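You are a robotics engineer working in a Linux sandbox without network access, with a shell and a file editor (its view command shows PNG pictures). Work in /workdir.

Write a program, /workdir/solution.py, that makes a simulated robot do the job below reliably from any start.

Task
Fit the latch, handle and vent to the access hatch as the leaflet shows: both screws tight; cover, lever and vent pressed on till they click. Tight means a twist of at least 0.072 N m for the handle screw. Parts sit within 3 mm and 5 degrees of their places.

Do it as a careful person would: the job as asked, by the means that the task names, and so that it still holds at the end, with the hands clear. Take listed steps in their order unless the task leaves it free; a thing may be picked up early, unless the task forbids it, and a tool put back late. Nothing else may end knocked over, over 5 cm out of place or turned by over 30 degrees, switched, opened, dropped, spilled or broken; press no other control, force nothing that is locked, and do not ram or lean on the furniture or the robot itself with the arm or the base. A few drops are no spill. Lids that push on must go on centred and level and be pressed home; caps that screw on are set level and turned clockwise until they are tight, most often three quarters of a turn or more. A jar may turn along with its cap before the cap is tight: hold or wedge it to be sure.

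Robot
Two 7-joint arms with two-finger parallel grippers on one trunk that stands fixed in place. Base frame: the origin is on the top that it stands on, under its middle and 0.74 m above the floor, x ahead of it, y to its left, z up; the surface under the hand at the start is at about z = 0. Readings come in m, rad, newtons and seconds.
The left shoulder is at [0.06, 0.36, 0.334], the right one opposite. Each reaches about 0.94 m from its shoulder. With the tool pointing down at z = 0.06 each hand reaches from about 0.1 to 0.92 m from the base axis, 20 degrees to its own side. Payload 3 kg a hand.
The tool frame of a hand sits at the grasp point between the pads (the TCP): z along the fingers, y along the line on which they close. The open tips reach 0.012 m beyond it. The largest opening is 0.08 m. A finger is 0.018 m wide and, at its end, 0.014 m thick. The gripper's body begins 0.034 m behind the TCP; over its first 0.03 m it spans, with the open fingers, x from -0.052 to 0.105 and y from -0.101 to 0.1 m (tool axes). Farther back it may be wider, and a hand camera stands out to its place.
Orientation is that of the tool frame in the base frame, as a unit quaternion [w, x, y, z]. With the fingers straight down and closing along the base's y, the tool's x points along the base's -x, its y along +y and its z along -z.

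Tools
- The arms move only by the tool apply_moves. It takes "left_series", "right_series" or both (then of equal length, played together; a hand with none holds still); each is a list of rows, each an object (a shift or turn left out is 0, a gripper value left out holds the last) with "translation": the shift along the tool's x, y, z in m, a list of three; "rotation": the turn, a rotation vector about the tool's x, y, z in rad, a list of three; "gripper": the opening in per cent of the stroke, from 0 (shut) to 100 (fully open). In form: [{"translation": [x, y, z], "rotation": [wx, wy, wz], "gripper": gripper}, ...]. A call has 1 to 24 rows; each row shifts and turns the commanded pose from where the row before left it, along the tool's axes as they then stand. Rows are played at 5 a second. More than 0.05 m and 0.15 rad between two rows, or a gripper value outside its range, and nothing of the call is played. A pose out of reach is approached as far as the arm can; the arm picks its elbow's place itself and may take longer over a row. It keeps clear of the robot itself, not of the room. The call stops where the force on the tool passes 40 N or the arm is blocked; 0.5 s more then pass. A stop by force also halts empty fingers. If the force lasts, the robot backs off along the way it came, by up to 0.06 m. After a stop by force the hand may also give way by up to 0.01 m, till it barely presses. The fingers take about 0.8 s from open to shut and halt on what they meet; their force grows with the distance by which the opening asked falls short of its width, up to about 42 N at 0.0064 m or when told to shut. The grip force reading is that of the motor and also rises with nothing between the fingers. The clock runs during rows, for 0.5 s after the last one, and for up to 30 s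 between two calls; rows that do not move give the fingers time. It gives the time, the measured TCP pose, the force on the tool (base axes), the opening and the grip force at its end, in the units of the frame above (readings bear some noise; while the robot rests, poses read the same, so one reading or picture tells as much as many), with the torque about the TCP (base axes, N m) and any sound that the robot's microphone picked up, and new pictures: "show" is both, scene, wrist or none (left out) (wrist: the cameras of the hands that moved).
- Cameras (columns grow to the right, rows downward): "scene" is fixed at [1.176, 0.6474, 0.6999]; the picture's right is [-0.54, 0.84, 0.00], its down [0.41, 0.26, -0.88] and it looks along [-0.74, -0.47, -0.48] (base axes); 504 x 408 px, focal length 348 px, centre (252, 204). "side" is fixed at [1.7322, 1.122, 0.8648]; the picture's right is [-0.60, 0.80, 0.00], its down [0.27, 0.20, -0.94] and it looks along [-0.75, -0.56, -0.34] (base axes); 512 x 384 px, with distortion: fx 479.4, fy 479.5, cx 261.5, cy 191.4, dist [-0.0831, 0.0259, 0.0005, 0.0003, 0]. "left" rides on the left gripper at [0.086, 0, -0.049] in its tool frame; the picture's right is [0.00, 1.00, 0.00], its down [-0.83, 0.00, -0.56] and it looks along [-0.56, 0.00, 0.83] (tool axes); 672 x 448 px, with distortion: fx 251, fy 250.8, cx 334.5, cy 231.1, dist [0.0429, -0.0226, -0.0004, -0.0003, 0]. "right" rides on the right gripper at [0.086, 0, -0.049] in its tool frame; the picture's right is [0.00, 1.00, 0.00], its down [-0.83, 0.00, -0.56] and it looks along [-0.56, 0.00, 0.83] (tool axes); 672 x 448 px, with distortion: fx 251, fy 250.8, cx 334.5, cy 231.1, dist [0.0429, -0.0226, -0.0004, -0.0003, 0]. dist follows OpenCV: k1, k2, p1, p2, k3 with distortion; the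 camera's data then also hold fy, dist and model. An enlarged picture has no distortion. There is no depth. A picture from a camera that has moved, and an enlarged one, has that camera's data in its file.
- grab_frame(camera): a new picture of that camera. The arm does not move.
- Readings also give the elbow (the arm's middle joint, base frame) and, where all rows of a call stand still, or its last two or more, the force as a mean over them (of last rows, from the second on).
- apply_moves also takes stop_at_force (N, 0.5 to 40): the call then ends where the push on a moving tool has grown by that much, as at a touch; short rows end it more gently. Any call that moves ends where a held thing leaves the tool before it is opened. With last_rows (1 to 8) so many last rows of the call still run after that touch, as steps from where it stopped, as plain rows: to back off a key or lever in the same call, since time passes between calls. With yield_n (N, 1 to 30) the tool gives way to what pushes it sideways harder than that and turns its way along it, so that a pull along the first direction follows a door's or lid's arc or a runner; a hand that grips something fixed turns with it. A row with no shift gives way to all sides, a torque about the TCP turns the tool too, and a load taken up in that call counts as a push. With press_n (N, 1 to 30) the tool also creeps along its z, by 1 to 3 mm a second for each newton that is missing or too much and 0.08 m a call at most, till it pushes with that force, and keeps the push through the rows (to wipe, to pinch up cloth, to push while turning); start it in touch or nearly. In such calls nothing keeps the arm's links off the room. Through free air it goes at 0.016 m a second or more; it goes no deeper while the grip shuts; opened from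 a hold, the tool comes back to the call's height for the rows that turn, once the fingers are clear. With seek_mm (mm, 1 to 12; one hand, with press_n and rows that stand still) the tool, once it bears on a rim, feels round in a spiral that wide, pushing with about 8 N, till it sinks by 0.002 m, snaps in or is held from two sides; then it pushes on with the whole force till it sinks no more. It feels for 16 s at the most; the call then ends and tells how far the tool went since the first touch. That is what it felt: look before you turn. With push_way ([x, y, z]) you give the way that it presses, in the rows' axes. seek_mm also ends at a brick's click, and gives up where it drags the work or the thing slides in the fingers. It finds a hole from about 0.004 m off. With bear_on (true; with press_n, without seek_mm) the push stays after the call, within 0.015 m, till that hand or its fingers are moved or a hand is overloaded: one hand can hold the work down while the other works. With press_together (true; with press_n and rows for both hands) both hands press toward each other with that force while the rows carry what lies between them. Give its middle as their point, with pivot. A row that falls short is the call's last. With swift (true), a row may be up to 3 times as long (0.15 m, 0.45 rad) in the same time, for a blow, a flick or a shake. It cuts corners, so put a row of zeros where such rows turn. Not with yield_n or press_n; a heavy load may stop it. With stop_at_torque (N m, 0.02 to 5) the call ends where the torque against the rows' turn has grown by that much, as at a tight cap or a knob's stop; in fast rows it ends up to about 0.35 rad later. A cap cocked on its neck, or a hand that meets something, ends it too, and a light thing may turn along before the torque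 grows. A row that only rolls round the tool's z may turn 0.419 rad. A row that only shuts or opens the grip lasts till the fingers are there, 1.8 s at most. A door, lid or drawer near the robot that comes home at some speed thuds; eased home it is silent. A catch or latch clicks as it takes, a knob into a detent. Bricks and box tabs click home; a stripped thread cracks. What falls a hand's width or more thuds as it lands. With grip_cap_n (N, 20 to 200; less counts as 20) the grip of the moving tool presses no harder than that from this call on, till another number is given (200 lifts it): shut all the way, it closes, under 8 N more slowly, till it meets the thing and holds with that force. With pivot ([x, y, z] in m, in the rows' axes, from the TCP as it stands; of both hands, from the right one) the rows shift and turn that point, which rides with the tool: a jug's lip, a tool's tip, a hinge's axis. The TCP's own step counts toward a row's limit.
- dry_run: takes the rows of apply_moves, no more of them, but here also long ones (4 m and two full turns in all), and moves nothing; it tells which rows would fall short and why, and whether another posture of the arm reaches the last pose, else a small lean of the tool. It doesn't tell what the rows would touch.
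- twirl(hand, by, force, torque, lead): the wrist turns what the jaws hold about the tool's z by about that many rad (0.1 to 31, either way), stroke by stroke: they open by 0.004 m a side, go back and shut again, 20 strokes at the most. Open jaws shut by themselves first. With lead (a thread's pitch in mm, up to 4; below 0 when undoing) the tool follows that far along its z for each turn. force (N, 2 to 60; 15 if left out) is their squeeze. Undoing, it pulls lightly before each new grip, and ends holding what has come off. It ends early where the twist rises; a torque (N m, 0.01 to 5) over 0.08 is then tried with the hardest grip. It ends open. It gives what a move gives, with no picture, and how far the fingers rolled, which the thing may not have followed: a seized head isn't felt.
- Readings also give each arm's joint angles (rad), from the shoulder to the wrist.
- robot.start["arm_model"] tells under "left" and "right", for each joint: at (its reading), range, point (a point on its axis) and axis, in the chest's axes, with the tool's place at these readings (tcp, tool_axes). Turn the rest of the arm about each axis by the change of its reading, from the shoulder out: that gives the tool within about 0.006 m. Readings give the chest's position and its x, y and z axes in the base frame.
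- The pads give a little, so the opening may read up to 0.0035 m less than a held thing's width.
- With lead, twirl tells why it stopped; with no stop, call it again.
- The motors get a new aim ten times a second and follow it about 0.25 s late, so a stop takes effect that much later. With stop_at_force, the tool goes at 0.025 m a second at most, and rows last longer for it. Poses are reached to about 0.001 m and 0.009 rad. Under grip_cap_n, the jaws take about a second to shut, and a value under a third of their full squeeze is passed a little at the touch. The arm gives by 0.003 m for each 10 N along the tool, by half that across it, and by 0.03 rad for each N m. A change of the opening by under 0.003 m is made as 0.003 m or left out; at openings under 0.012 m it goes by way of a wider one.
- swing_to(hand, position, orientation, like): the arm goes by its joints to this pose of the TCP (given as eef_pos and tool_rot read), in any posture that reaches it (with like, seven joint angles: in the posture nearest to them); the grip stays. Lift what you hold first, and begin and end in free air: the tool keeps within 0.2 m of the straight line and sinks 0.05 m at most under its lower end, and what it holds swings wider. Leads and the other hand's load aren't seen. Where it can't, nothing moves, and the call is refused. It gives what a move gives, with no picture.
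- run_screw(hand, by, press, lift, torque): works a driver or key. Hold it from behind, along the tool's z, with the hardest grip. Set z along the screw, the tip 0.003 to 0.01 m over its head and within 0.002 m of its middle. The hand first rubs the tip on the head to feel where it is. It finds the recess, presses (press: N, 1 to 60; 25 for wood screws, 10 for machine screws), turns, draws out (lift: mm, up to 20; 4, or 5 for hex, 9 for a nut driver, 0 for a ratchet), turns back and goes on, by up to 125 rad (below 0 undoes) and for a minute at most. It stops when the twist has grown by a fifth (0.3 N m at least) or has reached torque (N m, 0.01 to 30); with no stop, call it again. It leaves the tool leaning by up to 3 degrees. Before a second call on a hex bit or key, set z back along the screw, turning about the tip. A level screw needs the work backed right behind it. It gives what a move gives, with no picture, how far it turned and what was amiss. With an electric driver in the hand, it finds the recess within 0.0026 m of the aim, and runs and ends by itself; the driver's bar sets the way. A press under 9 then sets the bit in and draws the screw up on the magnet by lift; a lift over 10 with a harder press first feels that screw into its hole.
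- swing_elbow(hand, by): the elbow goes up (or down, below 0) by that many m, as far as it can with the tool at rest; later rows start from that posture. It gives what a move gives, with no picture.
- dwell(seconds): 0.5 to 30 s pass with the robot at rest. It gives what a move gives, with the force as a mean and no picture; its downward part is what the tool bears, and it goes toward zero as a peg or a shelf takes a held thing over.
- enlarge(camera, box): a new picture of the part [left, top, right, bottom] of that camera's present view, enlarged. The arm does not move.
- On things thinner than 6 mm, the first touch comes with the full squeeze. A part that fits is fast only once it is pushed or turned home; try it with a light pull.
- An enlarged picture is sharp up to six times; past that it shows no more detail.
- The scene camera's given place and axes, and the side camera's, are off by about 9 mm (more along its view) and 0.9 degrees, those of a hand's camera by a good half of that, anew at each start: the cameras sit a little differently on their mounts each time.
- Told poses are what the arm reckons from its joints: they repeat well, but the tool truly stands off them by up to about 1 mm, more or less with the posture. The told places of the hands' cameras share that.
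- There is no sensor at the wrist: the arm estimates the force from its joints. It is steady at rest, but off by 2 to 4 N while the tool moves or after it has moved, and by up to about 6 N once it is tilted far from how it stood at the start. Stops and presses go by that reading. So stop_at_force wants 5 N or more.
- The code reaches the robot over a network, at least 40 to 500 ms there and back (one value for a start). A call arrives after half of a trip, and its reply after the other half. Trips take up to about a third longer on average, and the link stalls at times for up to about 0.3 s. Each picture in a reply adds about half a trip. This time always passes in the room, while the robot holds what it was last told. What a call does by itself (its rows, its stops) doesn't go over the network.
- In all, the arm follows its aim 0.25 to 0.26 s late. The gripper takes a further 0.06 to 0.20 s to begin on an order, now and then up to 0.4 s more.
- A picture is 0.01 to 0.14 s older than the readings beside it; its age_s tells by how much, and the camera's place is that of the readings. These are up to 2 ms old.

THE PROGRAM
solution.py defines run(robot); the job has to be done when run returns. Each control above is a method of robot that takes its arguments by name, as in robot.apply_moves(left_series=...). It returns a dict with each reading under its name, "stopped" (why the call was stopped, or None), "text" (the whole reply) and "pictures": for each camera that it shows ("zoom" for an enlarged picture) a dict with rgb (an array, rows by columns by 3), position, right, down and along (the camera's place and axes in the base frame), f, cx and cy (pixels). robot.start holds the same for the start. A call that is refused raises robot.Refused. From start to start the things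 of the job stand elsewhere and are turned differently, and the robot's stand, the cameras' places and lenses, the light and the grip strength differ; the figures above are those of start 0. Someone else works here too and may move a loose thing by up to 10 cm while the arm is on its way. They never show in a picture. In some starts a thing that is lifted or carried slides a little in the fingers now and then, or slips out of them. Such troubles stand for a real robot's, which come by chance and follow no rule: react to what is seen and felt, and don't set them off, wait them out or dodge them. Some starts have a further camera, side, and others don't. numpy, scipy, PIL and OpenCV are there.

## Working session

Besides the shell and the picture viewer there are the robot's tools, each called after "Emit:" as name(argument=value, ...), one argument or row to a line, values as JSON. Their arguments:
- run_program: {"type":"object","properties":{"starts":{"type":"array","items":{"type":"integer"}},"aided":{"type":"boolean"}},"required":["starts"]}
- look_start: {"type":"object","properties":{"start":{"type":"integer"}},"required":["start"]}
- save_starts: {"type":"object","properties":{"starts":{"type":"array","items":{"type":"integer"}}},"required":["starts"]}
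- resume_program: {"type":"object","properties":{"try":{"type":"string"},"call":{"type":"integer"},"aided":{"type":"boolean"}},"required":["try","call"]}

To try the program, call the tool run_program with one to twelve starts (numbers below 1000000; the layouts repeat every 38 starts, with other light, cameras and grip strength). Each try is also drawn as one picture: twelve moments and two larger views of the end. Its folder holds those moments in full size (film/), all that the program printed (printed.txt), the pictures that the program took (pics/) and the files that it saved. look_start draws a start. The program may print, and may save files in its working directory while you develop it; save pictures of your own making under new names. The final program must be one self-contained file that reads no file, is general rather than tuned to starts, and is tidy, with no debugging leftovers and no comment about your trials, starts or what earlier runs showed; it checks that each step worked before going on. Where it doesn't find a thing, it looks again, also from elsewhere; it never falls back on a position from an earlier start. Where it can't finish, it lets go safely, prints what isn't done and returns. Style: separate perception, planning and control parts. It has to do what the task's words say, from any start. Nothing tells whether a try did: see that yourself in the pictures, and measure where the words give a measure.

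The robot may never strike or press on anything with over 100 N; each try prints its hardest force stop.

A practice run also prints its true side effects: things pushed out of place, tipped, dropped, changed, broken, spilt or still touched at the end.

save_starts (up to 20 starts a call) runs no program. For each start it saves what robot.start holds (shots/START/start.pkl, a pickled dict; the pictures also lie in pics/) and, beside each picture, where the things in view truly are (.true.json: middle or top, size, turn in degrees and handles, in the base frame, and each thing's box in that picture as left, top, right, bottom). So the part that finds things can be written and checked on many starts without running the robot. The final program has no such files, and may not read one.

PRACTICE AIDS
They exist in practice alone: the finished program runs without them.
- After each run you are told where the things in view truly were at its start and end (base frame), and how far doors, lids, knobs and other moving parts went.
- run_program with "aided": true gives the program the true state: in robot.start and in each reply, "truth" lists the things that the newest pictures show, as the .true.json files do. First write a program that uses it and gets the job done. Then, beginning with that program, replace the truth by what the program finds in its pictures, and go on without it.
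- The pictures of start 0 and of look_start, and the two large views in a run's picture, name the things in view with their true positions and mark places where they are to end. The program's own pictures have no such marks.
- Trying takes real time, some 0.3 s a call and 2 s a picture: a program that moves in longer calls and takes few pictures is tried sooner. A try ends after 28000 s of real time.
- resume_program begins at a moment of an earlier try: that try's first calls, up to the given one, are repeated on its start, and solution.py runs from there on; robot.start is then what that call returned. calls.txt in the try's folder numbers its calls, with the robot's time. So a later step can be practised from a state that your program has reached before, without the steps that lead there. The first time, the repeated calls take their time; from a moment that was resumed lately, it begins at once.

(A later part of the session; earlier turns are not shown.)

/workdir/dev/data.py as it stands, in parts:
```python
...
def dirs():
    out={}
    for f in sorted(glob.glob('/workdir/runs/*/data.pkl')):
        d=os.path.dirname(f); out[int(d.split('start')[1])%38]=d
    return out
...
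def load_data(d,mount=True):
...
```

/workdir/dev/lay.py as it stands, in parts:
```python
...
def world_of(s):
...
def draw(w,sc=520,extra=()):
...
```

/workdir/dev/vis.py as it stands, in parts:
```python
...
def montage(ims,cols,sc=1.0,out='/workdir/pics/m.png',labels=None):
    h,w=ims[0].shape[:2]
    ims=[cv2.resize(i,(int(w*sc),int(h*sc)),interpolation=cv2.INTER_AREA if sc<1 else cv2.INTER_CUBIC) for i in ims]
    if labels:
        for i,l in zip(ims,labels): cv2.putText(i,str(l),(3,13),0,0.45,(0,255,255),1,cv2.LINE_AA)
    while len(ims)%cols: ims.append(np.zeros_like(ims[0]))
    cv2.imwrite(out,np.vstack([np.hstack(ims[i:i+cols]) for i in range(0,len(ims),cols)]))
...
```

```bash
cd /workdir && for f in lib h x data collect vis lay base rect; do echo "#### $f"; cat dev/$f.py; done; cat stub.py mont.py
```

```text
#### lib
import glob as _g
for _f in sorted(_g.glob('/workdir/src/*.py')):
    exec(compile(open(_f).read(),_f,'exec'))
import pickle,json,time,os,sys
np.set_printoptions(precision=4, suppress=True, linewidth=170)
#### h
# dev harness: counting proxy, checkpoints, truth conversion
from vis import *
class Proxy:
    def __init__(s,robot,n0=0,verbose=False):
        s._r=robot; s.start=robot.start; s.Refused=robot.Refused; s.n=n0; s.truth={}; s.verbose=verbose; s.last=robot.start; s.note(robot.start)
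    def note(s,r):
        for t in r.get('truth') or []:
            k=t['name']
            if k=='handle screw': continue
            s.truth[k]=t
        sc=[t for t in r.get('truth') or [] if t['name']=='handle screw']
        if sc: s.truth['screws']=sc
    def __getattr__(s,name):
        if name.startswith('_'): raise AttributeError(name)
        f=getattr(s._r,name)
        def call(**k):
            try: r=f(**k)
            except s.Refused as e:
                h=k.get('hand','left'); print('REFUSED',name,{a:np.round(b,3).tolist() if not isinstance(b,str) and a[-6:]!='series' else '' for a,b in k.items()},'from',s.last.get(h+'_joint angles'),s.last.get(h+'_eef_pos'),e); raise
            s.n+=1; s.note(r)
            with open('log.pkl','ab') as o: pickle.dump((s.n,name,k,{a:b for a,b in r.items() if a!='pictures'}),o)
            if 't' in r: s.last=r
            if s.verbose and name not in('enlarge',): print('   #',s.n,name,r.get('t'),r.get('stopped') or '',extra(r))
            return r
        return call
import re
def extra(r):
    L=[l for l in r['text'].split('\n') if not re.match(r'(t:|left_|right_|left joints|right joints|chest|head|truth|stopped)',l.strip()) and l.strip()]
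    return ' | '.join(L)[:400]
NAMES=dict(hatch='access hatch',latch='tubular latch',spindle='square spindle',cassette='spring cassette',plate='inner rose plate',cover='rose cover',lever='lever handle',vent='round vent',driver='electric cross screwdriver')
def tpose(n,t):
    c=t['centre']; y=t['yaw']*DEG
    if n=='hatch': return flat(c[0],c[1],0,y+np.pi)@shift(y=.0045)
    if n=='latch': return flat(c[0],c[1],0,y+np.pi)@shift(y=-.026)
    if n=='spindle': return flat(*c,y)
    if n=='lever': return flat(c[0],c[1],c[2]-.022,y+np.pi/2)@shift(x=-.051)
    if n=='driver': return flat(c[0],c[1],.006,y+np.pi)
    return flat(c[0],c[1],0,y)
def tline(t): return f"{t['name']}: {[round(x*1000) for x in t['centre']]} yaw {t['yaw']} tilt {t['tilt']} z {t['foot_top_z']}" if 'centre' in t and 'yaw' in t else str(t)[:200]
def keep(tag,pic):
    os.makedirs('my',exist_ok=True); pickle.dump(pic,open(f'my/{tag}.pkl','wb'))
    cv2.imwrite(f'my/{tag}.png',np.clip(pic.rgb[...,::-1]*1.4,0,255).astype('u1'))
def checkpoint(tag,robot,state):
    os.makedirs('my',exist_ok=True)
    class P(pickle.Pickler):
        def persistent_id(s,o):
            if o is robot: return 'robot'
            if isinstance(o,Kind): return 'K'+o.name
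    P(open(f'my/ck_{tag}.pkl','wb')).dump((robot.n,robot.truth,state)); print('CHECKPOINT',tag,'call',robot.n,'t',robot.last['t'])
def restore(path,robot):
    import lib
    class U(pickle.Unpickler):
        def persistent_load(s,p): return robot if p=='robot' else getattr(lib,p[1:].upper())
    n,tr,state=U(open(path,'rb')).load(); robot.n=n; robot.truth.update(tr); return state
#### x
from h import *
class X:
    def __init__(s,robot,ck=None):
        s.robot=robot=Proxy(robot); s.t0=time.time(); s.k=0
        if ck: s.w,s.H,s.T=restore(ck,robot); s.L=s.H['left']; return
        w=s.w=World(); H=s.H={k:Hand(robot,k,w) for k in('left','right')}; L=s.L=H['left']
        d=robot.truth[NAMES['driver']]; w.bench=flat(d['centre'][0]-.001,d['centre'][1]-.001,0,(d['yaw']-180)*DEG)
        T=s.T={n:Thing(n,globals()[n.upper()],tpose(n,robot.truth[k])) for n,k in NAMES.items() if k in robot.truth}; w.things=list(T.values())
        for i,t in enumerate(robot.truth.get('screws',[])):
            P=SCREW.lying(SCREW.ups[0],0,0,0); a=math.atan2(P[1,2],P[0,2])
            T[f'screw{i}']=Thing('screw',SCREW,SCREW.lying(SCREW.ups[0],*t['centre'][:2],(t['yaw']+90)*DEG-a)); w.things.append(T[f'screw{i}'])
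        H['right'].go(plan_rest(H['right']))
        hatch=T['hatch']; pics=[]; eyes=[]
        top=apply(hatch.pose,[[x,y,.055] for x in(-.125,.125) for y in(-.095,.095)])
        rec=apply(hatch.pose@SPINDLE_AXIS,[[x,y,.055] for x in(-.035,.035) for y in(-.035,.057)])
        for pts,dist,sl in((top,.3,25),(top,.3,25),(rec,.16,35),(rec,.16,35),(rec,.16,35)):
            pose,q=plan_view(L,pts,dist,sl*DEG,eyes); L.go(pose,q); p=L.zoom(pts,.012); pics.append(p); eyes.append(place_of(p.pose))
        for reach in(10,2):
            f=Fit(pics,HATCH.shape,hatch.pose,spread(5,5,0,0,0,2),reach*MM,w.solids([hatch]),mount_spread=spread(5,5,5,.5,.5,.5)); L.mount[:]=L.mount@f.mount_change; hatch.pose=f.pose
        print('mount',show(L.mount),show(hatch.pose),f.score)
    def ck(s,tag): checkpoint(tag,s.robot,(s.w,s.H,s.T))
    def snap(s,tag,p,fit=None):
        s.k+=1; keep(f'{s.k:02d}_{tag}',p)
        if fit: cv2.imwrite(f'my/{s.k:02d}_{tag}.png',overlay(p,fit.shape,fit.pose,blockers=fit.blockers,gain=1.4))
    def refit(s,t,sp=spread(3,3,0,0,0,4),reach=4,kind=None):
        p=s.L.zoom(apply(t.pose,t.kind.corners),.008); f=Fit([p],t.kind.shape,t.pose,sp,reach*MM,s.w.solids([t])); s.snap(t.name,p,f)
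        print(' refit',t.name,'%.2f %.2f'%(f.score,f.share),show(inverse(t.pose)@f.pose)); t.pose=f.pose
    def rehatch(s,pts=None):
        t=s.T['hatch']; pts=apply(t.pose@SPINDLE_AXIS,[[x,y,.055] for x in(-.04,.04) for y in(-.04,.06)]) if pts is None else pts
        p=s.L.zoom(pts,.008); bl=s.w.solids([t])+(s.L.load[0].shape.placed(s.L.pose@s.L.load[1]) if s.L.load else [])
        f=Fit([p],HATCH.shape,t.pose,spread(2,2,0,0,0,.3),2*MM,bl,pivot=t.pose@SPINDLE_AXIS); s.snap('hatch',p,f)
        print(' rehatch %.2f %.2f'%(f.score,f.share),show(inverse(t.pose@SPINDLE_AXIS)@f.pose@SPINDLE_AXIS)); t.pose=f.pose
    def inhand(s,sp=spread(1,.3,.3,.5,1,1),use=True):
        L=s.L; kind,rel=L.load; p=L.zoom(apply(L.pose@rel,kind.corners),.006); f=Fit([p],kind.shape,L.pose@rel,sp,2.5*MM,pivot=L.pose); s.snap('held',p,f)
        new=inverse(L.pose)@f.pose; print(' inhand %.2f %.2f'%(f.score,f.share),show(new@inverse(rel)),'gap',L.opening)
        if use: L.load=(kind,new)
    def options(s,t,base,syms,rel,lift=.04,opening=.08):
        return [(0,[moved(base@S@rel,EZ*lift),base@S@rel],S) for S in syms]
    def pick(s,t,grasp,width,syms=None,lift=.05,sp=spread(3,3,0,0,0,4)):
        L=s.L; op=min(.08,width+.016); space=L.space(op,[t]); syms=syms or t.kind.symmetries
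        opts=[o for o in s.options(t,t.pose,syms,grasp,lift) if space.hand_gaps([o[1][1]])[0]>0]
        _,q,o=cheapest(space,L.joints,opts); S=o[2]; L.set_opening(op); L.go(o[1][0],q); s.refit(t,sp)
        g=t.pose@S@grasp; L.glide(moved(g,EZ*.012)); L.glide(g,step=4*MM); print(' at grasp err',show(inverse(g)@L.pose),L.force)
        r=L.set_opening(0); print(' gap',L.opening,r['left_grasp_force'],L.force)
        L.load=(t.kind,inverse(L.pose)@t.pose@S); t.pose=None; L.glide(moved(L.aim,EZ*lift)); s.inhand()
    def over(s,goal,way,back,syms=None):
        L=s.L; kind,rel=L.load; space=L.space(); syms=syms or kind.symmetries
        opts=[]
        for S in syms:
            g=goal@S@inverse(rel); hv=space.lifted(moved(g,-way*back))
            if space.hand_gaps([moved(g,-way*.02*(abs(way[2])<.5))])[0]>-.003 and hv is not None: opts.append((0,[hv,g],S))
        _,q,o=cheapest(space,L.joints,opts); L.go(o[1][0],q); return o[2]
    def rel(s,n):
        t=s.robot.truth[NAMES[n]]; h=s.robot.truth[NAMES['hatch']]; c=apply(inverse(tpose('hatch',h)),t['centre'])
        print('  TRUTH',n,(c*1000).round(1),'yaw',t['yaw']-h['yaw'],'tilt',t['tilt'],t['foot_top_z'],'hatch',h['centre'],h['yaw'])
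    def st(s,tag,r,goal=None):
        L=s.L; print(' ',tag,'F',L.force,'off',show(inverse(goal)@L.pose@L.load[1]) if goal is not None else show(L.pose)[0],r['stopped'] or '',extra(r))
    def release(s,t,pose,extra=.006,lift=.05):
        L=s.L; L.set_opening(L.opening+extra); t.pose=pose; L.load=None; L.aim=L.pose; L.glide(moved(L.aim,EZ*lift))
def top(z,yaw=0,x=0,y=0): return frame((x,y,z),downward(yaw))
class Single:
    def __init__(s,rel,width): s.poses=inverse(rel)[None]; s.widths=np.array([width]); s.costs=np.zeros(1)
def take(s,t,reach,sp=spread(3,3,0,0,0,4)):
    L=s.L; g=grasps_of(t.kind); old=t.pose
    L.set_opening(reach.opening); L.go(reach.out[-1],L.space(None,[t]).best_posture(L.joints,reach.out[-1],reach.tool,reach.over)[0]); s.refit(t,sp)
    C=t.pose@inverse(old); tool=C@reach.tool
    L.glide(*[C@p for p in reach.out[:-1]],blend(tool,C@reach.out[0],.3)); r=L.glide(tool,step=5*MM,stop_at_force=8)
    print(' at grasp err',show(inverse(tool)@L.pose),L.force,r['stopped'],'lean %.0f'%(np.arccos(-tool[2,2])/DEG),'pinch',show(inverse(g.poses[reach.joints]))[0])
    r=L.set_opening(0); print(' gap',L.opening,r['left_grasp_force'],L.force)
    L.load=(t.kind,inverse(L.pose)@t.pose@reach.symmetry); t.pose=None; L.glide(reach.over); s.inhand()
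def plan(s,t,seat,way=-.045*EZ):
    g=grasps_of(t.kind); a=Access(s.L,t.kind,t.pose,g,.008,[t]); b=Access(s.L,t.kind,seat,g,.005,[t],way=way,wanted=np.isfinite(a.costs.min(1)))
    return best_transfer(a,b)
def hover(s,seat,way=-.045*EZ):
    L=s.L; kind,rel=L.load; r=Access(L,kind,seat,Single(rel,L.opening),.005,way=way).solve(0)
    L.go(r.over,L.space().best_posture(L.joints,r.over,r.tool)[0]); return r
def tool_for(s,pose): return pose@inverse(s.L.load[1])
X.take=take; X.plan=plan; X.hover=hover; X.tool=tool_for
#### data
from lay import *
def dirs():
    out={}
    for f in sorted(glob.glob('/workdir/runs/*/data.pkl')):
        d=os.path.dirname(f); out[int(d.split('start')[1])%38]=d
    return out
TOLD=None
def load_data(d,mount=True):
    D=load(d+'/data.pkl'); z=sorted(glob.glob(d+'/pics/*_zoom.json')); D['m']=m=D['mount'].copy() if mount else np.eye(4)
    rd=lambda f:dict(json.load(open(f)),rgb=cv2.imread(f[:-4]+'png')[...,::-1])
    P=D['P']=collections.defaultdict(list)
    for (tag,n,side,tool,op),f in zip([p for p in D['pics'] if p[0]!='wide'],z):
        p=Picture(rd(f),m); p.tool=tool; p.in_the_way=hand_shape(op).placed(tool)[:9]; P[tag].append(p)
    for side in('left','right'):
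        f=sorted(glob.glob(d+f'/pics/*_{side}.json'))[-1]; P['wide'].append(Picture(rd(f)))
    D['by']={t['name']:t for t in D['truth']}
    return D
#### collect
from x import *
def run(robot):
    robot=Proxy(robot); w=World(); H={k:Hand(robot,k,w) for k in('left','right')}; D=dict(pics=[])
    def note(tag,p,hand): D['pics'].append((tag,robot.n,hand.side,getattr(p,'tool',hand.pose),hand.opening))
    for h in H.values(): h.glide(frame((*h.pose[:2,3],.46),h.pose[:3,:3]),step=.045)
    for h in H.values():
        P=plan_rest(h); d=np.array([.5,0])-P[:2,3]; P[:3,:3]=downward(math.atan2(d[1],d[0]),5*DEG); h.go(P)
    for h in H.values():
        r=robot.grab_frame(camera=h.side); note('wide',None,h)
    d=robot.truth[NAMES['driver']]; w.bench=flat(d['centre'][0]-.001,d['centre'][1]-.001,0,(d['yaw']-180)*DEG)
    D['bench0']=w.bench; w.things=[Thing('driver',DRIVER,w.bench@DRIVER_IN_HOLDER)]
    def reach(h): return sum(len(h.space().postures(w.bench@top(.25,0,x,y))[0])>0 for x in(0,.25,.5) for y in(0,.1,.2))
    sc={k:reach(h) for k,h in H.items()}; print(sc)
    L=H['left'] if abs(yaw_of(w.bench))<.4 else H['right']; D['side']=L.side
    tiles=[(x,y) for y,xs in((.18,(-.06,.19,.44)),(-.01,(.44,.19,-.06))) for x in xs]; eyes={}; pics=[]
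    for rnd in range(2):
        for x,y in tiles:
            pts=apply(w.bench,[(x+a,y+b,0.004) for a in np.linspace(-.125,.125,9) for b in np.linspace(-.095,.095,7)])
            pts=pts[w.obstacles(L.side).distances(pts).min(-1)>0]
            if rnd:
                hid=hidden(pts,eyes[x,y][0],w.solids()); tg=np.vstack([pts]+[pts[hid]]*3)
            else: tg=pts
            try: L.go(*plan_view(L,tg,.33,(12 if rnd==0 else 20)*DEG,eyes.get((x,y),())))
            except Trouble as e: print('tile',x,y,e); eyes.setdefault((x,y),[place_of(L.pose)]); continue
            p=L.zoom(pts,.012); note('tile',p,L); eyes.setdefault((x,y),[]).append(place_of(p.pose)); pics.append(p)
        if rnd==0: hatch=Thing('hatch',HATCH,tpose('hatch',robot.truth[NAMES['hatch']])); w.things.append(hatch)
    rec=apply(hatch.pose@SPINDLE_AXIS,[[x,y,.055] for x in(-.035,.035) for y in(-.035,.057)]); ey=[]
    for i in range(3):
        L.go(*plan_view(L,rec,.16,35*DEG,ey)); p=L.zoom(rec,.012); note('recess',p,L); pics.append(p); ey.append(place_of(p.pose))
    for reach in(10,2):
        f=Fit(pics,HATCH.shape,hatch.pose,spread(5,5,0,0,0,2),reach*MM,w.solids([hatch]),mount_spread=spread(5,5,5,.5,.5,.5)); L.mount[:]=L.mount@f.mount_change; hatch.pose=f.pose
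    print('mount',show(L.mount),f.score); D['mount']=L.mount; D['hatch']=hatch.pose
    lv=robot.truth[NAMES['lever']]; c=np.array(lv['centre']); w.things.append(Thing('x',Kind('x',Shape().cylinder(110,(-20,30))),frame(c)))
    pts=c+np.array([[x,y,0] for x in(-.05,0,.05) for y in(-.05,0,.05)]); pts[:,2]=max(c[2],.021); ey=[]
    for i in range(4):
        try: L.go(*plan_view(L,pts,.2,30*DEG,ey,without=w.things[-1:]))
        except Trouble as e: print('lever',e); continue
        p=L.zoom(pts,.02); note('lever',p,L); ey.append(place_of(p.pose))
    log=[]; f=open('log.pkl','rb')
    try:
        while 1: log.append(pickle.load(f))
    except EOFError: pass
    tr={}
    for r in [robot.start]+[l[3] for l in log]:
        for t in r.get('truth') or []:
            k=t['name']
            if k=='handle screw': k+=str(tuple(np.round(np.array(t['centre'][:2])*50)))
            tr[k]=t
    D['truth']=list(tr.values()); pickle.dump(D,open('data.pkl','wb')); print('screws',sum(t['name']=='handle screw' for t in D['truth']))
#### vis
from lib import *
def load(f): return pickle.load(open(f,'rb'))
def overlay(pic,shape,pose,camera=None,blockers=(),im=None,gain=1.5,col=(0,255,0)):
    if im is None: im=np.clip(pic.rgb[...,::-1]*gain,0,255).astype('u1').copy()
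    m=EdgeMatches(pic,pic.pose if camera is None else camera,shape,pose,1*MM,blockers)
    for p in m.pixels: cv2.circle(im,(int(p[0]*16),int(p[1]*16)),16,col,-1,cv2.LINE_AA,4)
    return im
def montage(ims,cols,sc=1.0,out='/workdir/pics/m.png',labels=None):
    h,w=ims[0].shape[:2]
    ims=[cv2.resize(i,(int(w*sc),int(h*sc)),interpolation=cv2.INTER_AREA if sc<1 else cv2.INTER_CUBIC) for i in ims]
    if labels:
        for i,l in zip(ims,labels): cv2.putText(i,str(l),(3,13),0,0.45,(0,255,255),1,cv2.LINE_AA)
    while len(ims)%cols: ims.append(np.zeros_like(ims[0]))
    cv2.imwrite(out,np.vstack([np.hstack(ims[i:i+cols]) for i in range(0,len(ims),cols)]))
def show(T): return (T[:3,3]*1000).round(2), (vector_of(T[:3,:3])/DEG).round(2)
#### lay
from h import *
import glob
def truths(s):
    th={}
    for f in glob.glob(f'/workdir/shots/{s}/pics/*.true.json'):
        for t in json.load(open(f))['things']:
            if 'size' in t: th[(t['name'],tuple(t['centre']))]=t
    return list(th.values())
def screw_pose(t):
    y=t['yaw']*DEG+np.pi/2   # head direction
    return SCREW.lying(SCREW.ups[0],t['centre'][0],t['centre'][1],0), y
def world_of(s):
    d=load(f'/workdir/shots/{s}/start.pkl'); tr=truths(s); by={t['name']:t for t in tr}
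    class R: start=d
    w=World(); H={k:Hand(R,k,w) for k in('left','right')}
    dr=by[NAMES['driver']]; w.bench=flat(dr['centre'][0],dr['centre'][1],0,(dr['yaw']-180)*DEG)@shift(-.0005,-.001)
    T={n:Thing(n,globals()[n.upper()],tpose(n,by[k])) for n,k in NAMES.items() if k in by}
    if 'spindle' not in T: T['spindle']=Thing('spindle',SPINDLE,w.bench@SPINDLE_IN_HOLDER)
    if 'lever' in T and by[NAMES['lever']]['tilt']>5: T.pop('lever')
    for i,t in enumerate(t for t in tr if t['name']=='handle screw'):
        P=SCREW.lying(SCREW.ups[0],0,0,0); a=math.atan2(P[1,2],P[0,2])
        T[f'screw{i}']=Thing('screw',SCREW,SCREW.lying(SCREW.ups[0],*t['centre'][:2],(t['yaw']+90)*DEG-a))
    w.things=list(T.values())
    main='left' if abs(yaw_of(w.bench))<.3 else 'right'; o=H['right' if main=='left' else 'left']
    P=plan_rest(o); q=o.space().best_posture(o.joints,P)[0]
    x,y,z,ww=Rotation.from_matrix(P[:3,:3]).as_quat(); k=o.side
    o.read({k+'_tool_rot':[ww,x,y,z],k+'_eef_pos':P[:3,3],k+'_joint angles':q,k+'_finger_gap':.08,k+'_wrist_force':[0,0,0]})
    return w,H[main],T
def draw(w,sc=520,extra=()):
    im=np.full((int(.5*sc),int(.76*sc),3),255,'u1'); B=inverse(w.bench)
    px=lambda P:np.round(np.c_[(apply(B,P)[:,0]+.17)*sc,(.32-apply(B,P)[:,1])*sc]*8).astype('i4')
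    def sol(solids,col,fill=False):
        for so in solids:
            sh=Shape(); sh.solids=[so]; hull=cv2.convexHull(px(sh.corners()))
            (cv2.fillPoly(im,[hull],col,cv2.LINE_AA,3) if fill else cv2.polylines(im,[hull],True,col,1,cv2.LINE_AA,3))
    sol(LEAFLET.placed(w.bench)[:3],(180,180,180)); sol(HOLDERS.placed(w.bench),(40,90,160))
    cv2.polylines(im,[px(apply(w.bench,[[-.1,-.1,0],[.57,-.1,0],[.57,.27,0],[-.1,.27,0]]))],True,(200,220,200),1,cv2.LINE_AA,3)
    for t in w.things:
        if t.pose is not None: sol(t.kind.shape.placed(t.pose),dict(screw=(0,0,255),latch=(0,180,220),plate=(200,100,0),cover=(200,0,200),vent=(0,120,0)).get(t.name,(0,0,0)),t.name in('screw','cassette'))
    if w.things: sol([(True,w.things[0].pose@VENT_AXIS,np.array([.0225,.0225,.01])),(False,w.things[0].pose@SPINDLE_AXIS,np.array([.0267,.0267,.01]))],(120,120,120))
    sol(extra,(255,0,0))
    return im
#### base
import numpy as np, cv2, json, pickle, os, time
from scipy.spatial.transform import Rotation as Rot
np.set_printoptions(precision=4, suppress=True, linewidth=160)
def quat2R(q): return Rot.from_quat([q[1],q[2],q[3],q[0]]).as_matrix()
def R2quat(R):
    q=Rot.from_matrix(R).as_quat(); return [float(q[3]),float(q[0]),float(q[1]),float(q[2])]
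def expR(w): return Rot.from_rotvec(np.asarray(w,float)).as_matrix()
def logR(R): return Rot.from_matrix(R).as_rotvec()
def Rz(a): return expR([0,0,a])
def Ry(a): return expR([0,a,0])
def Rx(a): return expR([a,0,0])
DOWN=np.diag([-1.,1,-1])
def down(yaw=0,pitch=0): return Rz(np.radians(yaw))@Ry(np.radians(pitch))@DOWN
CAMP=np.array([0.086,0,-0.049]); a_=np.radians(34.15)
CAMR=np.array([[0,1,0],[-np.cos(a_),0,-np.sin(a_)],[-np.sin(a_),0,np.cos(a_)]]).T
class Dev:
    def __init__(s,robot):
        s.robot=robot; s.r=dict(robot.start); s.log=[]
    def call(s,name,**k):
        t=time.time()
        r=getattr(s.robot,name)(**k)
        s.r.update({a:b for a,b in r.items()})
        s.dt=time.time()-t
        return r
    def pose(s,h): return np.array(s.r[h+'_eef_pos']),quat2R(s.r[h+'_tool_rot'])
    def q(s,h): return np.array(s.r[h+'_joint angles'])
    def truth(s,n): return [t for t in s.r['truth'] if t['name'].startswith(n)]
    def move(s,h,p=None,R=None,g=None,step=.04,turn=.14,verbose=True,**k):
        p0,R0=s.pose(h)
        p=p0 if p is None else np.array(p,float); R=R0 if R is None else R
        w=logR(R0.T@R); n=max(1,int(np.ceil(max(np.linalg.norm(p-p0)/step,np.linalg.norm(w)/turn))))
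        rows=[]
        for i in range(n):
            Ri=R0@expR(w*i/n)
            row={'translation':(Ri.T@(p-p0)/n).tolist(),'rotation':(w/n).tolist()}
            if g is not None: row['gripper']=g
            rows.append(row)
        for i in range(0,n,24):
            r=s.call('apply_moves',**{h+'_series':rows[i:i+24]},**k)
            if r['stopped']: break
        p1,R1=s.pose(h)
        if verbose: print('move',h,p1,'err',(p1-p)*1000,np.degrees(logR(R1@R.T)).round(2),'F',s.r[h+'_wrist_force'],'gap',s.r[h+'_finger_gap'],'q',s.q(h),'t',s.r['t'],'real %.1f'%s.dt,r['stopped'] or '')
        return r
    def grip(s,h,g,**k):
        r=s.call('apply_moves',**{h+'_series':[{'gripper':g}]},**k)
        print('grip',g,'gap',s.r[h+'_finger_gap'],'force',s.r[h+'_grasp_force'],'F',s.r[h+'_wrist_force'],r['stopped'] or '')
        return r
    def campose(s,target,dist,yaw,pitch):
        R=down(yaw,pitch); c=np.array(target)-dist*(R@CAMR)[:,2]
        return c-R@CAMP,R
    def px(s,h,X):
        p,R=s.pose(h); x=(R@CAMR).T@(np.array(X)-p-R@CAMP)
        return np.array([334.5+251*x[0]/x[2],231.1+251*x[1]/x[2]]),x[2]
    def zoom(s,h,X,size,tag=None):
        (u,v),z=s.px(h,X); hh=max(size/2/z*251,448/12); w=hh*1.5
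        u=np.clip(u,w,672-w); v=np.clip(v,hh,448-hh)
        r=s.call('enlarge',camera=h,box=[float(u-w),float(v-hh),float(u+w),float(v+hh)])
        pic=r['pictures']['zoom']
        if tag: s.save(tag,pic,h)
        return pic
    def frame(s,h,tag=None):
        r=s.call('grab_frame',camera=h); pic=r['pictures'][h]
        if tag: s.save(tag,pic,h)
        return pic
    def save(s,tag,pic,h):
        os.makedirs('my',exist_ok=True)
        d=dict(pic); d['truth']=s.r.get('truth')
        if h in('left','right'): d['tcp']=s.pose(h); d['gap']=s.r[h+'_finger_gap']; d['hand']=h
        pickle.dump(d,open(f'my/{tag}.pkl','wb')); cv2.imwrite(f'my/{tag}.png',pic['rgb'][...,::-1])
#### rect
from lib import *
def load(f): return pickle.load(open(f,'rb'))
def proj(p,X):
    x=(X-p['position'])@np.array([p['right'],p['down'],p['along']]).T
    u=x[...,0]/x[...,2]; v=x[...,1]/x[...,2]
    return p['cx']+p['f']*u,p['cy']+p['f']*v
def rect(p,T,w,h,res,grid=0.01,gain=1.6):
    xs=np.arange(-w/2,w/2,res); ys=np.arange(h/2,-h/2,-res)
    X=apply(T,np.stack(list(np.meshgrid(xs,ys))+[np.zeros((len(ys),len(xs)))],-1))
    u,v=proj(p,X); im=cv2.remap(p['rgb'][...,::-1],u.astype('f4'),v.astype('f4'),cv2.INTER_CUBIC)
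    im=np.clip(im*gain,0,255).astype('u1')
    for g in np.arange(-30,30)*grid:
        x=int(round((g+w/2)/res)); y=int(round((h/2-g)/res))
        if 0<=x<len(xs): im[::6,x]=(0,255,0); cv2.putText(im,f'{g*1000:.0f}',(x,10),0,.35,(0,255,255))
        if 0<=y<len(ys): im[y,::6]=(0,255,0); cv2.putText(im,f'{g*1000:.0f}',(0,y),0,.35,(0,255,255))
    return im
def back(p,uv,T):
    d=np.array([p['right'],p['down'],p['along']]).T@np.array([(uv[0]-p['cx'])/p['f'],(uv[1]-p['cy'])/p['f'],1])
    Ti=inverse(T); o=apply(Ti,p['position']); d=Ti[:3,:3]@d
    return ((o-d*o[2]/d[2])[:2]*1000).round(1)
def tri(obs):
    A=np.zeros((3,3)); b=np.zeros(3)
    for p,uv in obs:
        d=unit(np.array([p['right'],p['down'],p['along']]).T@np.array([(uv[0]-p['cx'])/p['f'],(uv[1]-p['cy'])/p['f'],1]))
        M=np.eye(3)-np.outer(d,d); A+=M; b+=M@p['position']
    return np.linalg.solve(A,b)
import sys
sys.path.insert(0,'/workdir/dev')
exec(open('/workdir/dev/exp.py').read())
import sys,cv2,numpy as np,glob
# usage: mont.py cols scale files...
cols=int(sys.argv[1]); sc=float(sys.argv[2]); fs=sys.argv[3:]
ims=[]
for f in fs:
    i=cv2.imread(f); i=cv2.resize(i,(int(672*sc),int(448*sc)),interpolation=cv2.INTER_AREA if sc<1 else cv2.INTER_CUBIC)
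    cv2.putText(i,f.split('/')[-1][:-4],(4,14),0,0.5,(0,255,0),1); ims.append(i)
while len(ims)%cols: ims.append(np.zeros_like(ims[0]))
cv2.imwrite('/workdir/pics/m.png',np.vstack([np.hstack(ims[i:i+cols]) for i in range(0,len(ims),cols)]))
```

```bash
cd /workdir/dev && cat > t7.py <<'E'
from data import *
ds=dirs(); print(len(ds))
D=load_data(ds[0]); P=D['P']
ims=[np.clip(p.rgb[...,::-1]*1.3,0,255).astype('u1') for p in P['wide']+P['tile']+P['recess'][:1]+P['lever'][:1]]
montage(ims,4,0.7)
print([ (round(p.focal)) for p in P['tile']])
for t in D['truth']: print({k:v for k,v in t.items() if k in('name','centre','yaw','tilt','size')})
E
python3 t7.py
```

```text
38
[437, 428, 430, 490, 490, 493, 691, 599, 499, 542, 523, 640]
{'name': 'access hatch', 'centre': [0.5, 0.116, 0.029], 'size': [0.25, 0.199, 0.057], 'yaw': 179.0, 'tilt': 0}
{'name': 'tubular latch', 'centre': [0.525, 0.276, 0.009], 'size': [0.056, 0.09, 0.019], 'yaw': -91.0, 'tilt': 0}
{'name': 'square spindle', 'centre': [0.261, 0.212, 0.04], 'size': [0.008, 0.008, 0.072], 'yaw': 180.0, 'tilt': 0}
{'name': 'spring cassette', 'centre': [0.673, 0.126, 0.005], 'size': [0.023, 0.023, 0.01], 'yaw': -147.0, 'tilt': 0}
{'name': 'inner rose plate', 'centre': [0.833, 0.197, 0.005], 'size': [0.052, 0.052, 0.01], 'yaw': -123.0, 'tilt': 0}
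{'name': 'handle screw', 'centre': [0.34, 0.153, 0.003], 'size': [0.009, 0.009, 0.026], 'yaw': 10.0, 'tilt': 83}
{'name': 'handle screw', 'centre': [0.622, 0.31, 0.003], 'size': [0.009, 0.009, 0.026], 'yaw': 65.0, 'tilt': 83}
{'name': 'rose cover', 'centre': [0.697, 0.284, 0.008], 'size': [0.059, 0.059, 0.015], 'yaw': -165.0, 'tilt': 0}
{'name': 'lever handle', 'centre': [0.368, 0.294, 0.021], 'size': [0.02, 0.122, 0.044], 'yaw': -6.0, 'tilt': 90}
{'name': 'round vent', 'centre': [0.781, 0.3, 0.011], 'size': [0.058, 0.058, 0.021], 'yaw': -175.0, 'tilt': 0}
{'name': 'access hatch leaflet', 'centre': [0.528, -0.114, 0.203], 'size': [0.42, 0.193, 0.265], 'yaw': 180.0, 'tilt': 0}
{'name': 'electric cross screwdriver', 'centre': [0.293, 0.091, 0.159], 'size': [0.042, 0.042, 0.134], 'yaw': 180.0, 'tilt': 0}
{'name': 'heating manifold leaflet', 'centre': [0.522, -0.331, 0.203], 'size': [0.42, 0.193, 0.265], 'yaw': 0.0, 'tilt': 0}
{'name': 'knob insert', 'centre': [0.93, 0.24, 0.008], 'size': [0.026, 0.026, 0.016], 'yaw': 180.0, 'tilt': 0}
{'name': 'flow knob', 'centre': [0.93, 0.16, 0.013], 'size': [0.042, 0.042, 0.026], 'yaw': 180.0, 'tilt': 0}
{'name': 'trim sleeve', 'centre': [0.93, 0.07, 0.021], 'size': [0.047, 0.047, 0.042], 'yaw': 180.0, 'tilt': 0}
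{'name': 'retaining nut', 'centre': [1.005, 0.125, 0.007], 'size': [0.038, 0.038, 0.013], 'yaw': 180.0, 'tilt': 0}
{'name': 'inlet cap', 'centre': [1.125, 0.285, 0.01], 'size': [0.03, 0.03, 0.02], 'yaw': 180.0, 'tilt': 0}
{'name': 'diverter cartridge', 'centre': [1.005, 0.051, 0.034], 'size': [0.026, 0.029, 0.068], 'yaw': 180.0, 'tilt': 0}
{'name': 'way bar (green end pushed in: it drives in; red: o', 'centre': [0.293, 0.096, 0.108]}
{'name': 'electric cross screwdriver shaft', 'centre': [0.293, 0.09, 0.055]}
{'name': 'face plate', 'centre': [1.19, 0.2, 0.005], 'size': [0.232, 0.06, 0.009], 'yaw': 180.0, 'tilt': 0}
```

View /workdir/pics/m.png

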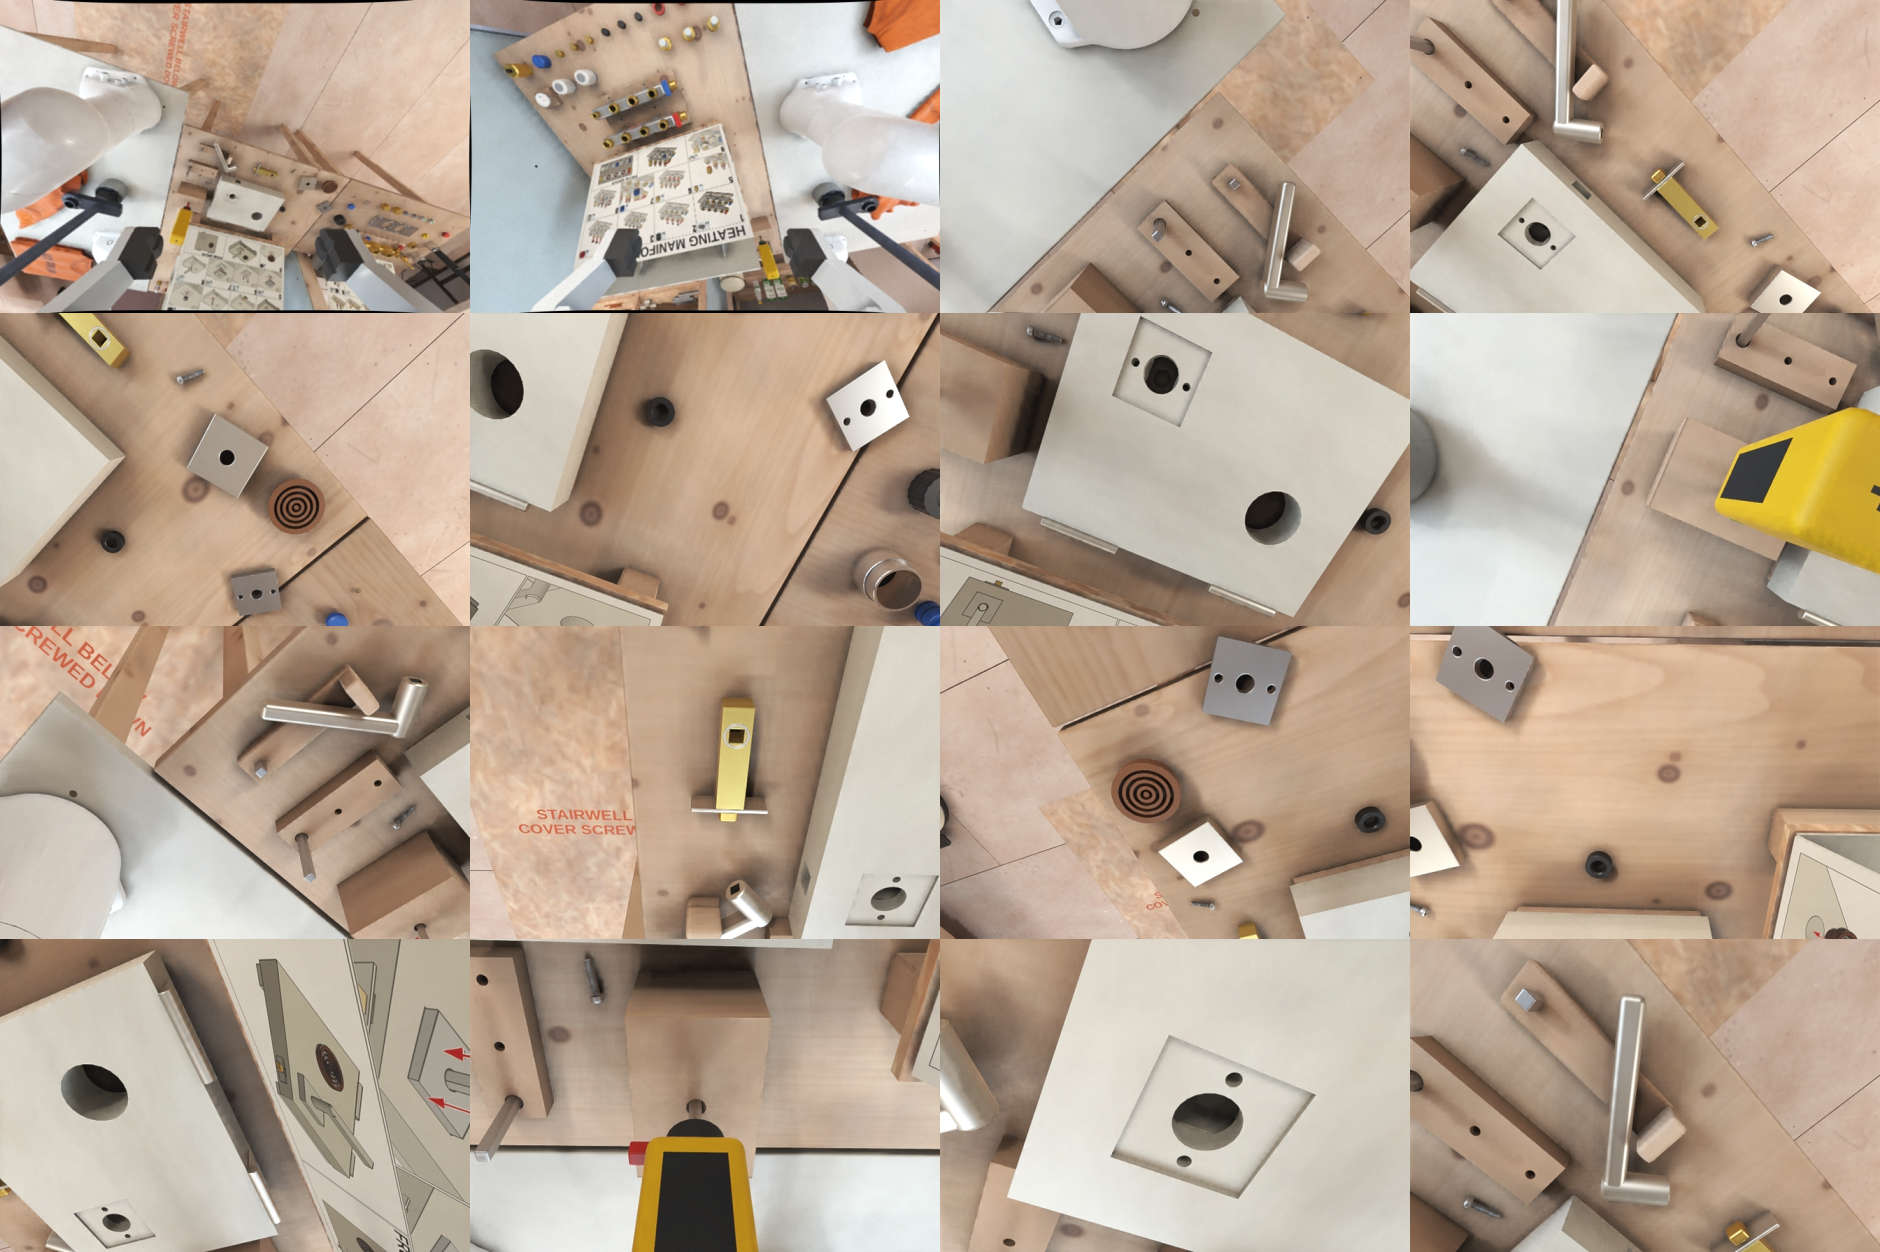

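```bash
cd /workdir && cat dev/exp_a.py; ls runs | head -30; ls runs/014_start12/my | head -50; tail -5 runs/014_start12/calls.txt; cd dev; cat > t8.py <<'E'
from lay import *
ims=[]
for s in range(38):
    w,H,T=world_of(s); ims.append(draw(w))
montage(ims,5,0.95,labels=list(range(38)))
E
python3 t8.py
```

```text
from x import *
def run(robot):
    s=X(robot); L=s.L; T=s.T; h=T['hatch']; s.inhand=lambda sp=spread(1,.3,1,.5,1,1),f=s.inhand: f(sp)
    seat=lambda back=0: h.pose@shift(-.062,.0377+back,.0235)
    t=T['latch']; way=-h.pose[:3,1]; _,a,b=s.plan(t,seat(.027),way*.058); s.take(t,a)
    s.hover(seat(.027),way*.058); s.inhand()
    r=L.glide(s.tool(seat(.078)))
    r=L.glide(s.tool(seat(.027)),step=5*MM,stop_at_force=10); s.st('in',r,seat())
    s.release(t,L.pose@L.load[1],.012)
    L.set_opening(.024)
    p0=t.pose@top(.0135,-np.pi/2,y=.0603+.009+.006); p1=seat()@top(.0135,-np.pi/2,y=.0603+.009)
    if difference(p0,L.pose)[1]>2: p0=p0@turn(EZ,np.pi); p1=p1@turn(EZ,np.pi)
    L.glide(moved(p0,EZ*.05),p0)
    r=L.glide(p1,step=3*MM,stop_at_force=8)
    L.glide(p0,moved(p0,EZ*.05)); t.pose=seat(); s.rel('latch'); s.ck('latch')
    t=T['spindle']; seat=lambda z=0: h.pose@SPINDLE_AXIS@shift(z=.054+z)
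    _,a,b=s.plan(t,seat()); s.take(t,a,spread(2,2,.3,3,3,5)); print(L.joints); r=s.hover(seat()); S=r.symmetry; s.rehatch(); s.inhand()
    r=L.glide(s.tool(seat(.028)@S))
    r=L.glide(s.tool(seat(-.02)@S),step=5*MM,stop_at_force=8); s.st('in',r,seat()@S)
    s.release(t,seat()@S); s.refit(t,spread(1,1,.1,.1,.1,3)); print(show(inverse(seat()@S)@t.pose)); s.rel('spindle'); s.ck('spindle')
    for n,z0,deep in(('cassette',.0525,.0015),('plate',.0535,.003)):
        t=T[n]; seat=lambda z=0: h.pose@SPINDLE_AXIS@shift(z=z0+z)
        _,a,b=s.plan(t,seat(-.001)); s.take(t,a); r=s.hover(seat()); S=r.symmetry; s.rehatch(); s.inhand()
        r=L.glide(s.tool(seat(-deep)@S),step=5*MM,stop_at_force=8); s.st('in',r,seat()@S)
        s.release(t,L.pose@L.load[1],.005); s.refit(t,spread(.5,.5,5,1,1,1),8); print(show(inverse(h.pose@SPINDLE_AXIS@S)@t.pose)); s.rel(n); s.rel('spindle'); s.ck(n)
    for n in('screw0','screw1'):
        t=T[n]; c=t.middle; pts=c+np.array([[.02,.02,0],[-.02,-.02,0],[.02,-.02,0],[-.02,.02,0]]); L.set_opening(.08); L.go(*plan_view(L,pts,.16)); p=L.zoom(pts)
        fs=[Fit([p],SCREW.shape,SCREW.lying(SCREW.ups[0],c[0],c[1],a),spread(3,3,0,0,0,15),4*MM) for a in np.arange(12)*np.pi/6]; f=max(fs,key=lambda f:f.score); t.pose=f.pose; s.snap(n,p,f); print(n,f.score,show(f.pose))
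    s.ck('screws')
003_start3
004_start11
005_start12
006_start15
007_start17
008_start12
009_start12
010_start12
011_start12
012_start12
013_start12
014_start12
015_start12
016_start12
017_start12
018_start20
019_start20
020_start38
020_start44
021_start39
021_start40
021_start41
021_start42
021_start43
021_start45
021_start46
021_start47
021_start48
021_start49
021_start50
01_latch.pkl
01_latch.png
02_held.pkl
02_held.png
03_held.pkl
03_held.png
04_spindle.pkl
04_spindle.png
05_held.pkl
05_held.png
06_hatch.pkl
06_hatch.png
07_held.pkl
07_held.png
08_spindle.pkl
08_spindle.png
09_cassette.pkl
09_cassette.png
10_held.pkl
10_held.png
11_hatch.pkl
11_hatch.png
12_held.pkl
12_held.png
13_cassette.pkl
13_cassette.png
14_plate.pkl
14_plate.png
15_held.pkl
15_held.png
16_hatch.pkl
16_hatch.png
17_held.pkl
17_held.png
18_plate.pkl
18_plate.png
19_screw0.pkl
19_screw0.png
20_screw1.pkl
20_screw1.png
ck_cassette.pkl
ck_latch.pkl
ck_plate.pkl
ck_screws.pkl
ck_spindle.pkl
84 125.9 s swing_to
85 126.1 s enlarge
86 127.2 s apply_moves
87 128.3 s swing_to
88 128.4 s enlargeTraceback (most recent call last):
  File "/workdir/dev/t8.py", line 4, in <module>
    w,H,T=world_of(s); ims.append(draw(w))
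          ~~~~~~~~^^^
  File "/workdir/dev/lay.py", line 16, in world_of
    dr=by[NAMES['driver']]; w.bench=flat(dr['centre'][0],dr['centre'][1],0,(dr['yaw']-180)*DEG)@shift(-.0005,-.001)
       ~~^^^^^^^^^^^^^^^^^
KeyError: 'electric cross screwdriver'
```

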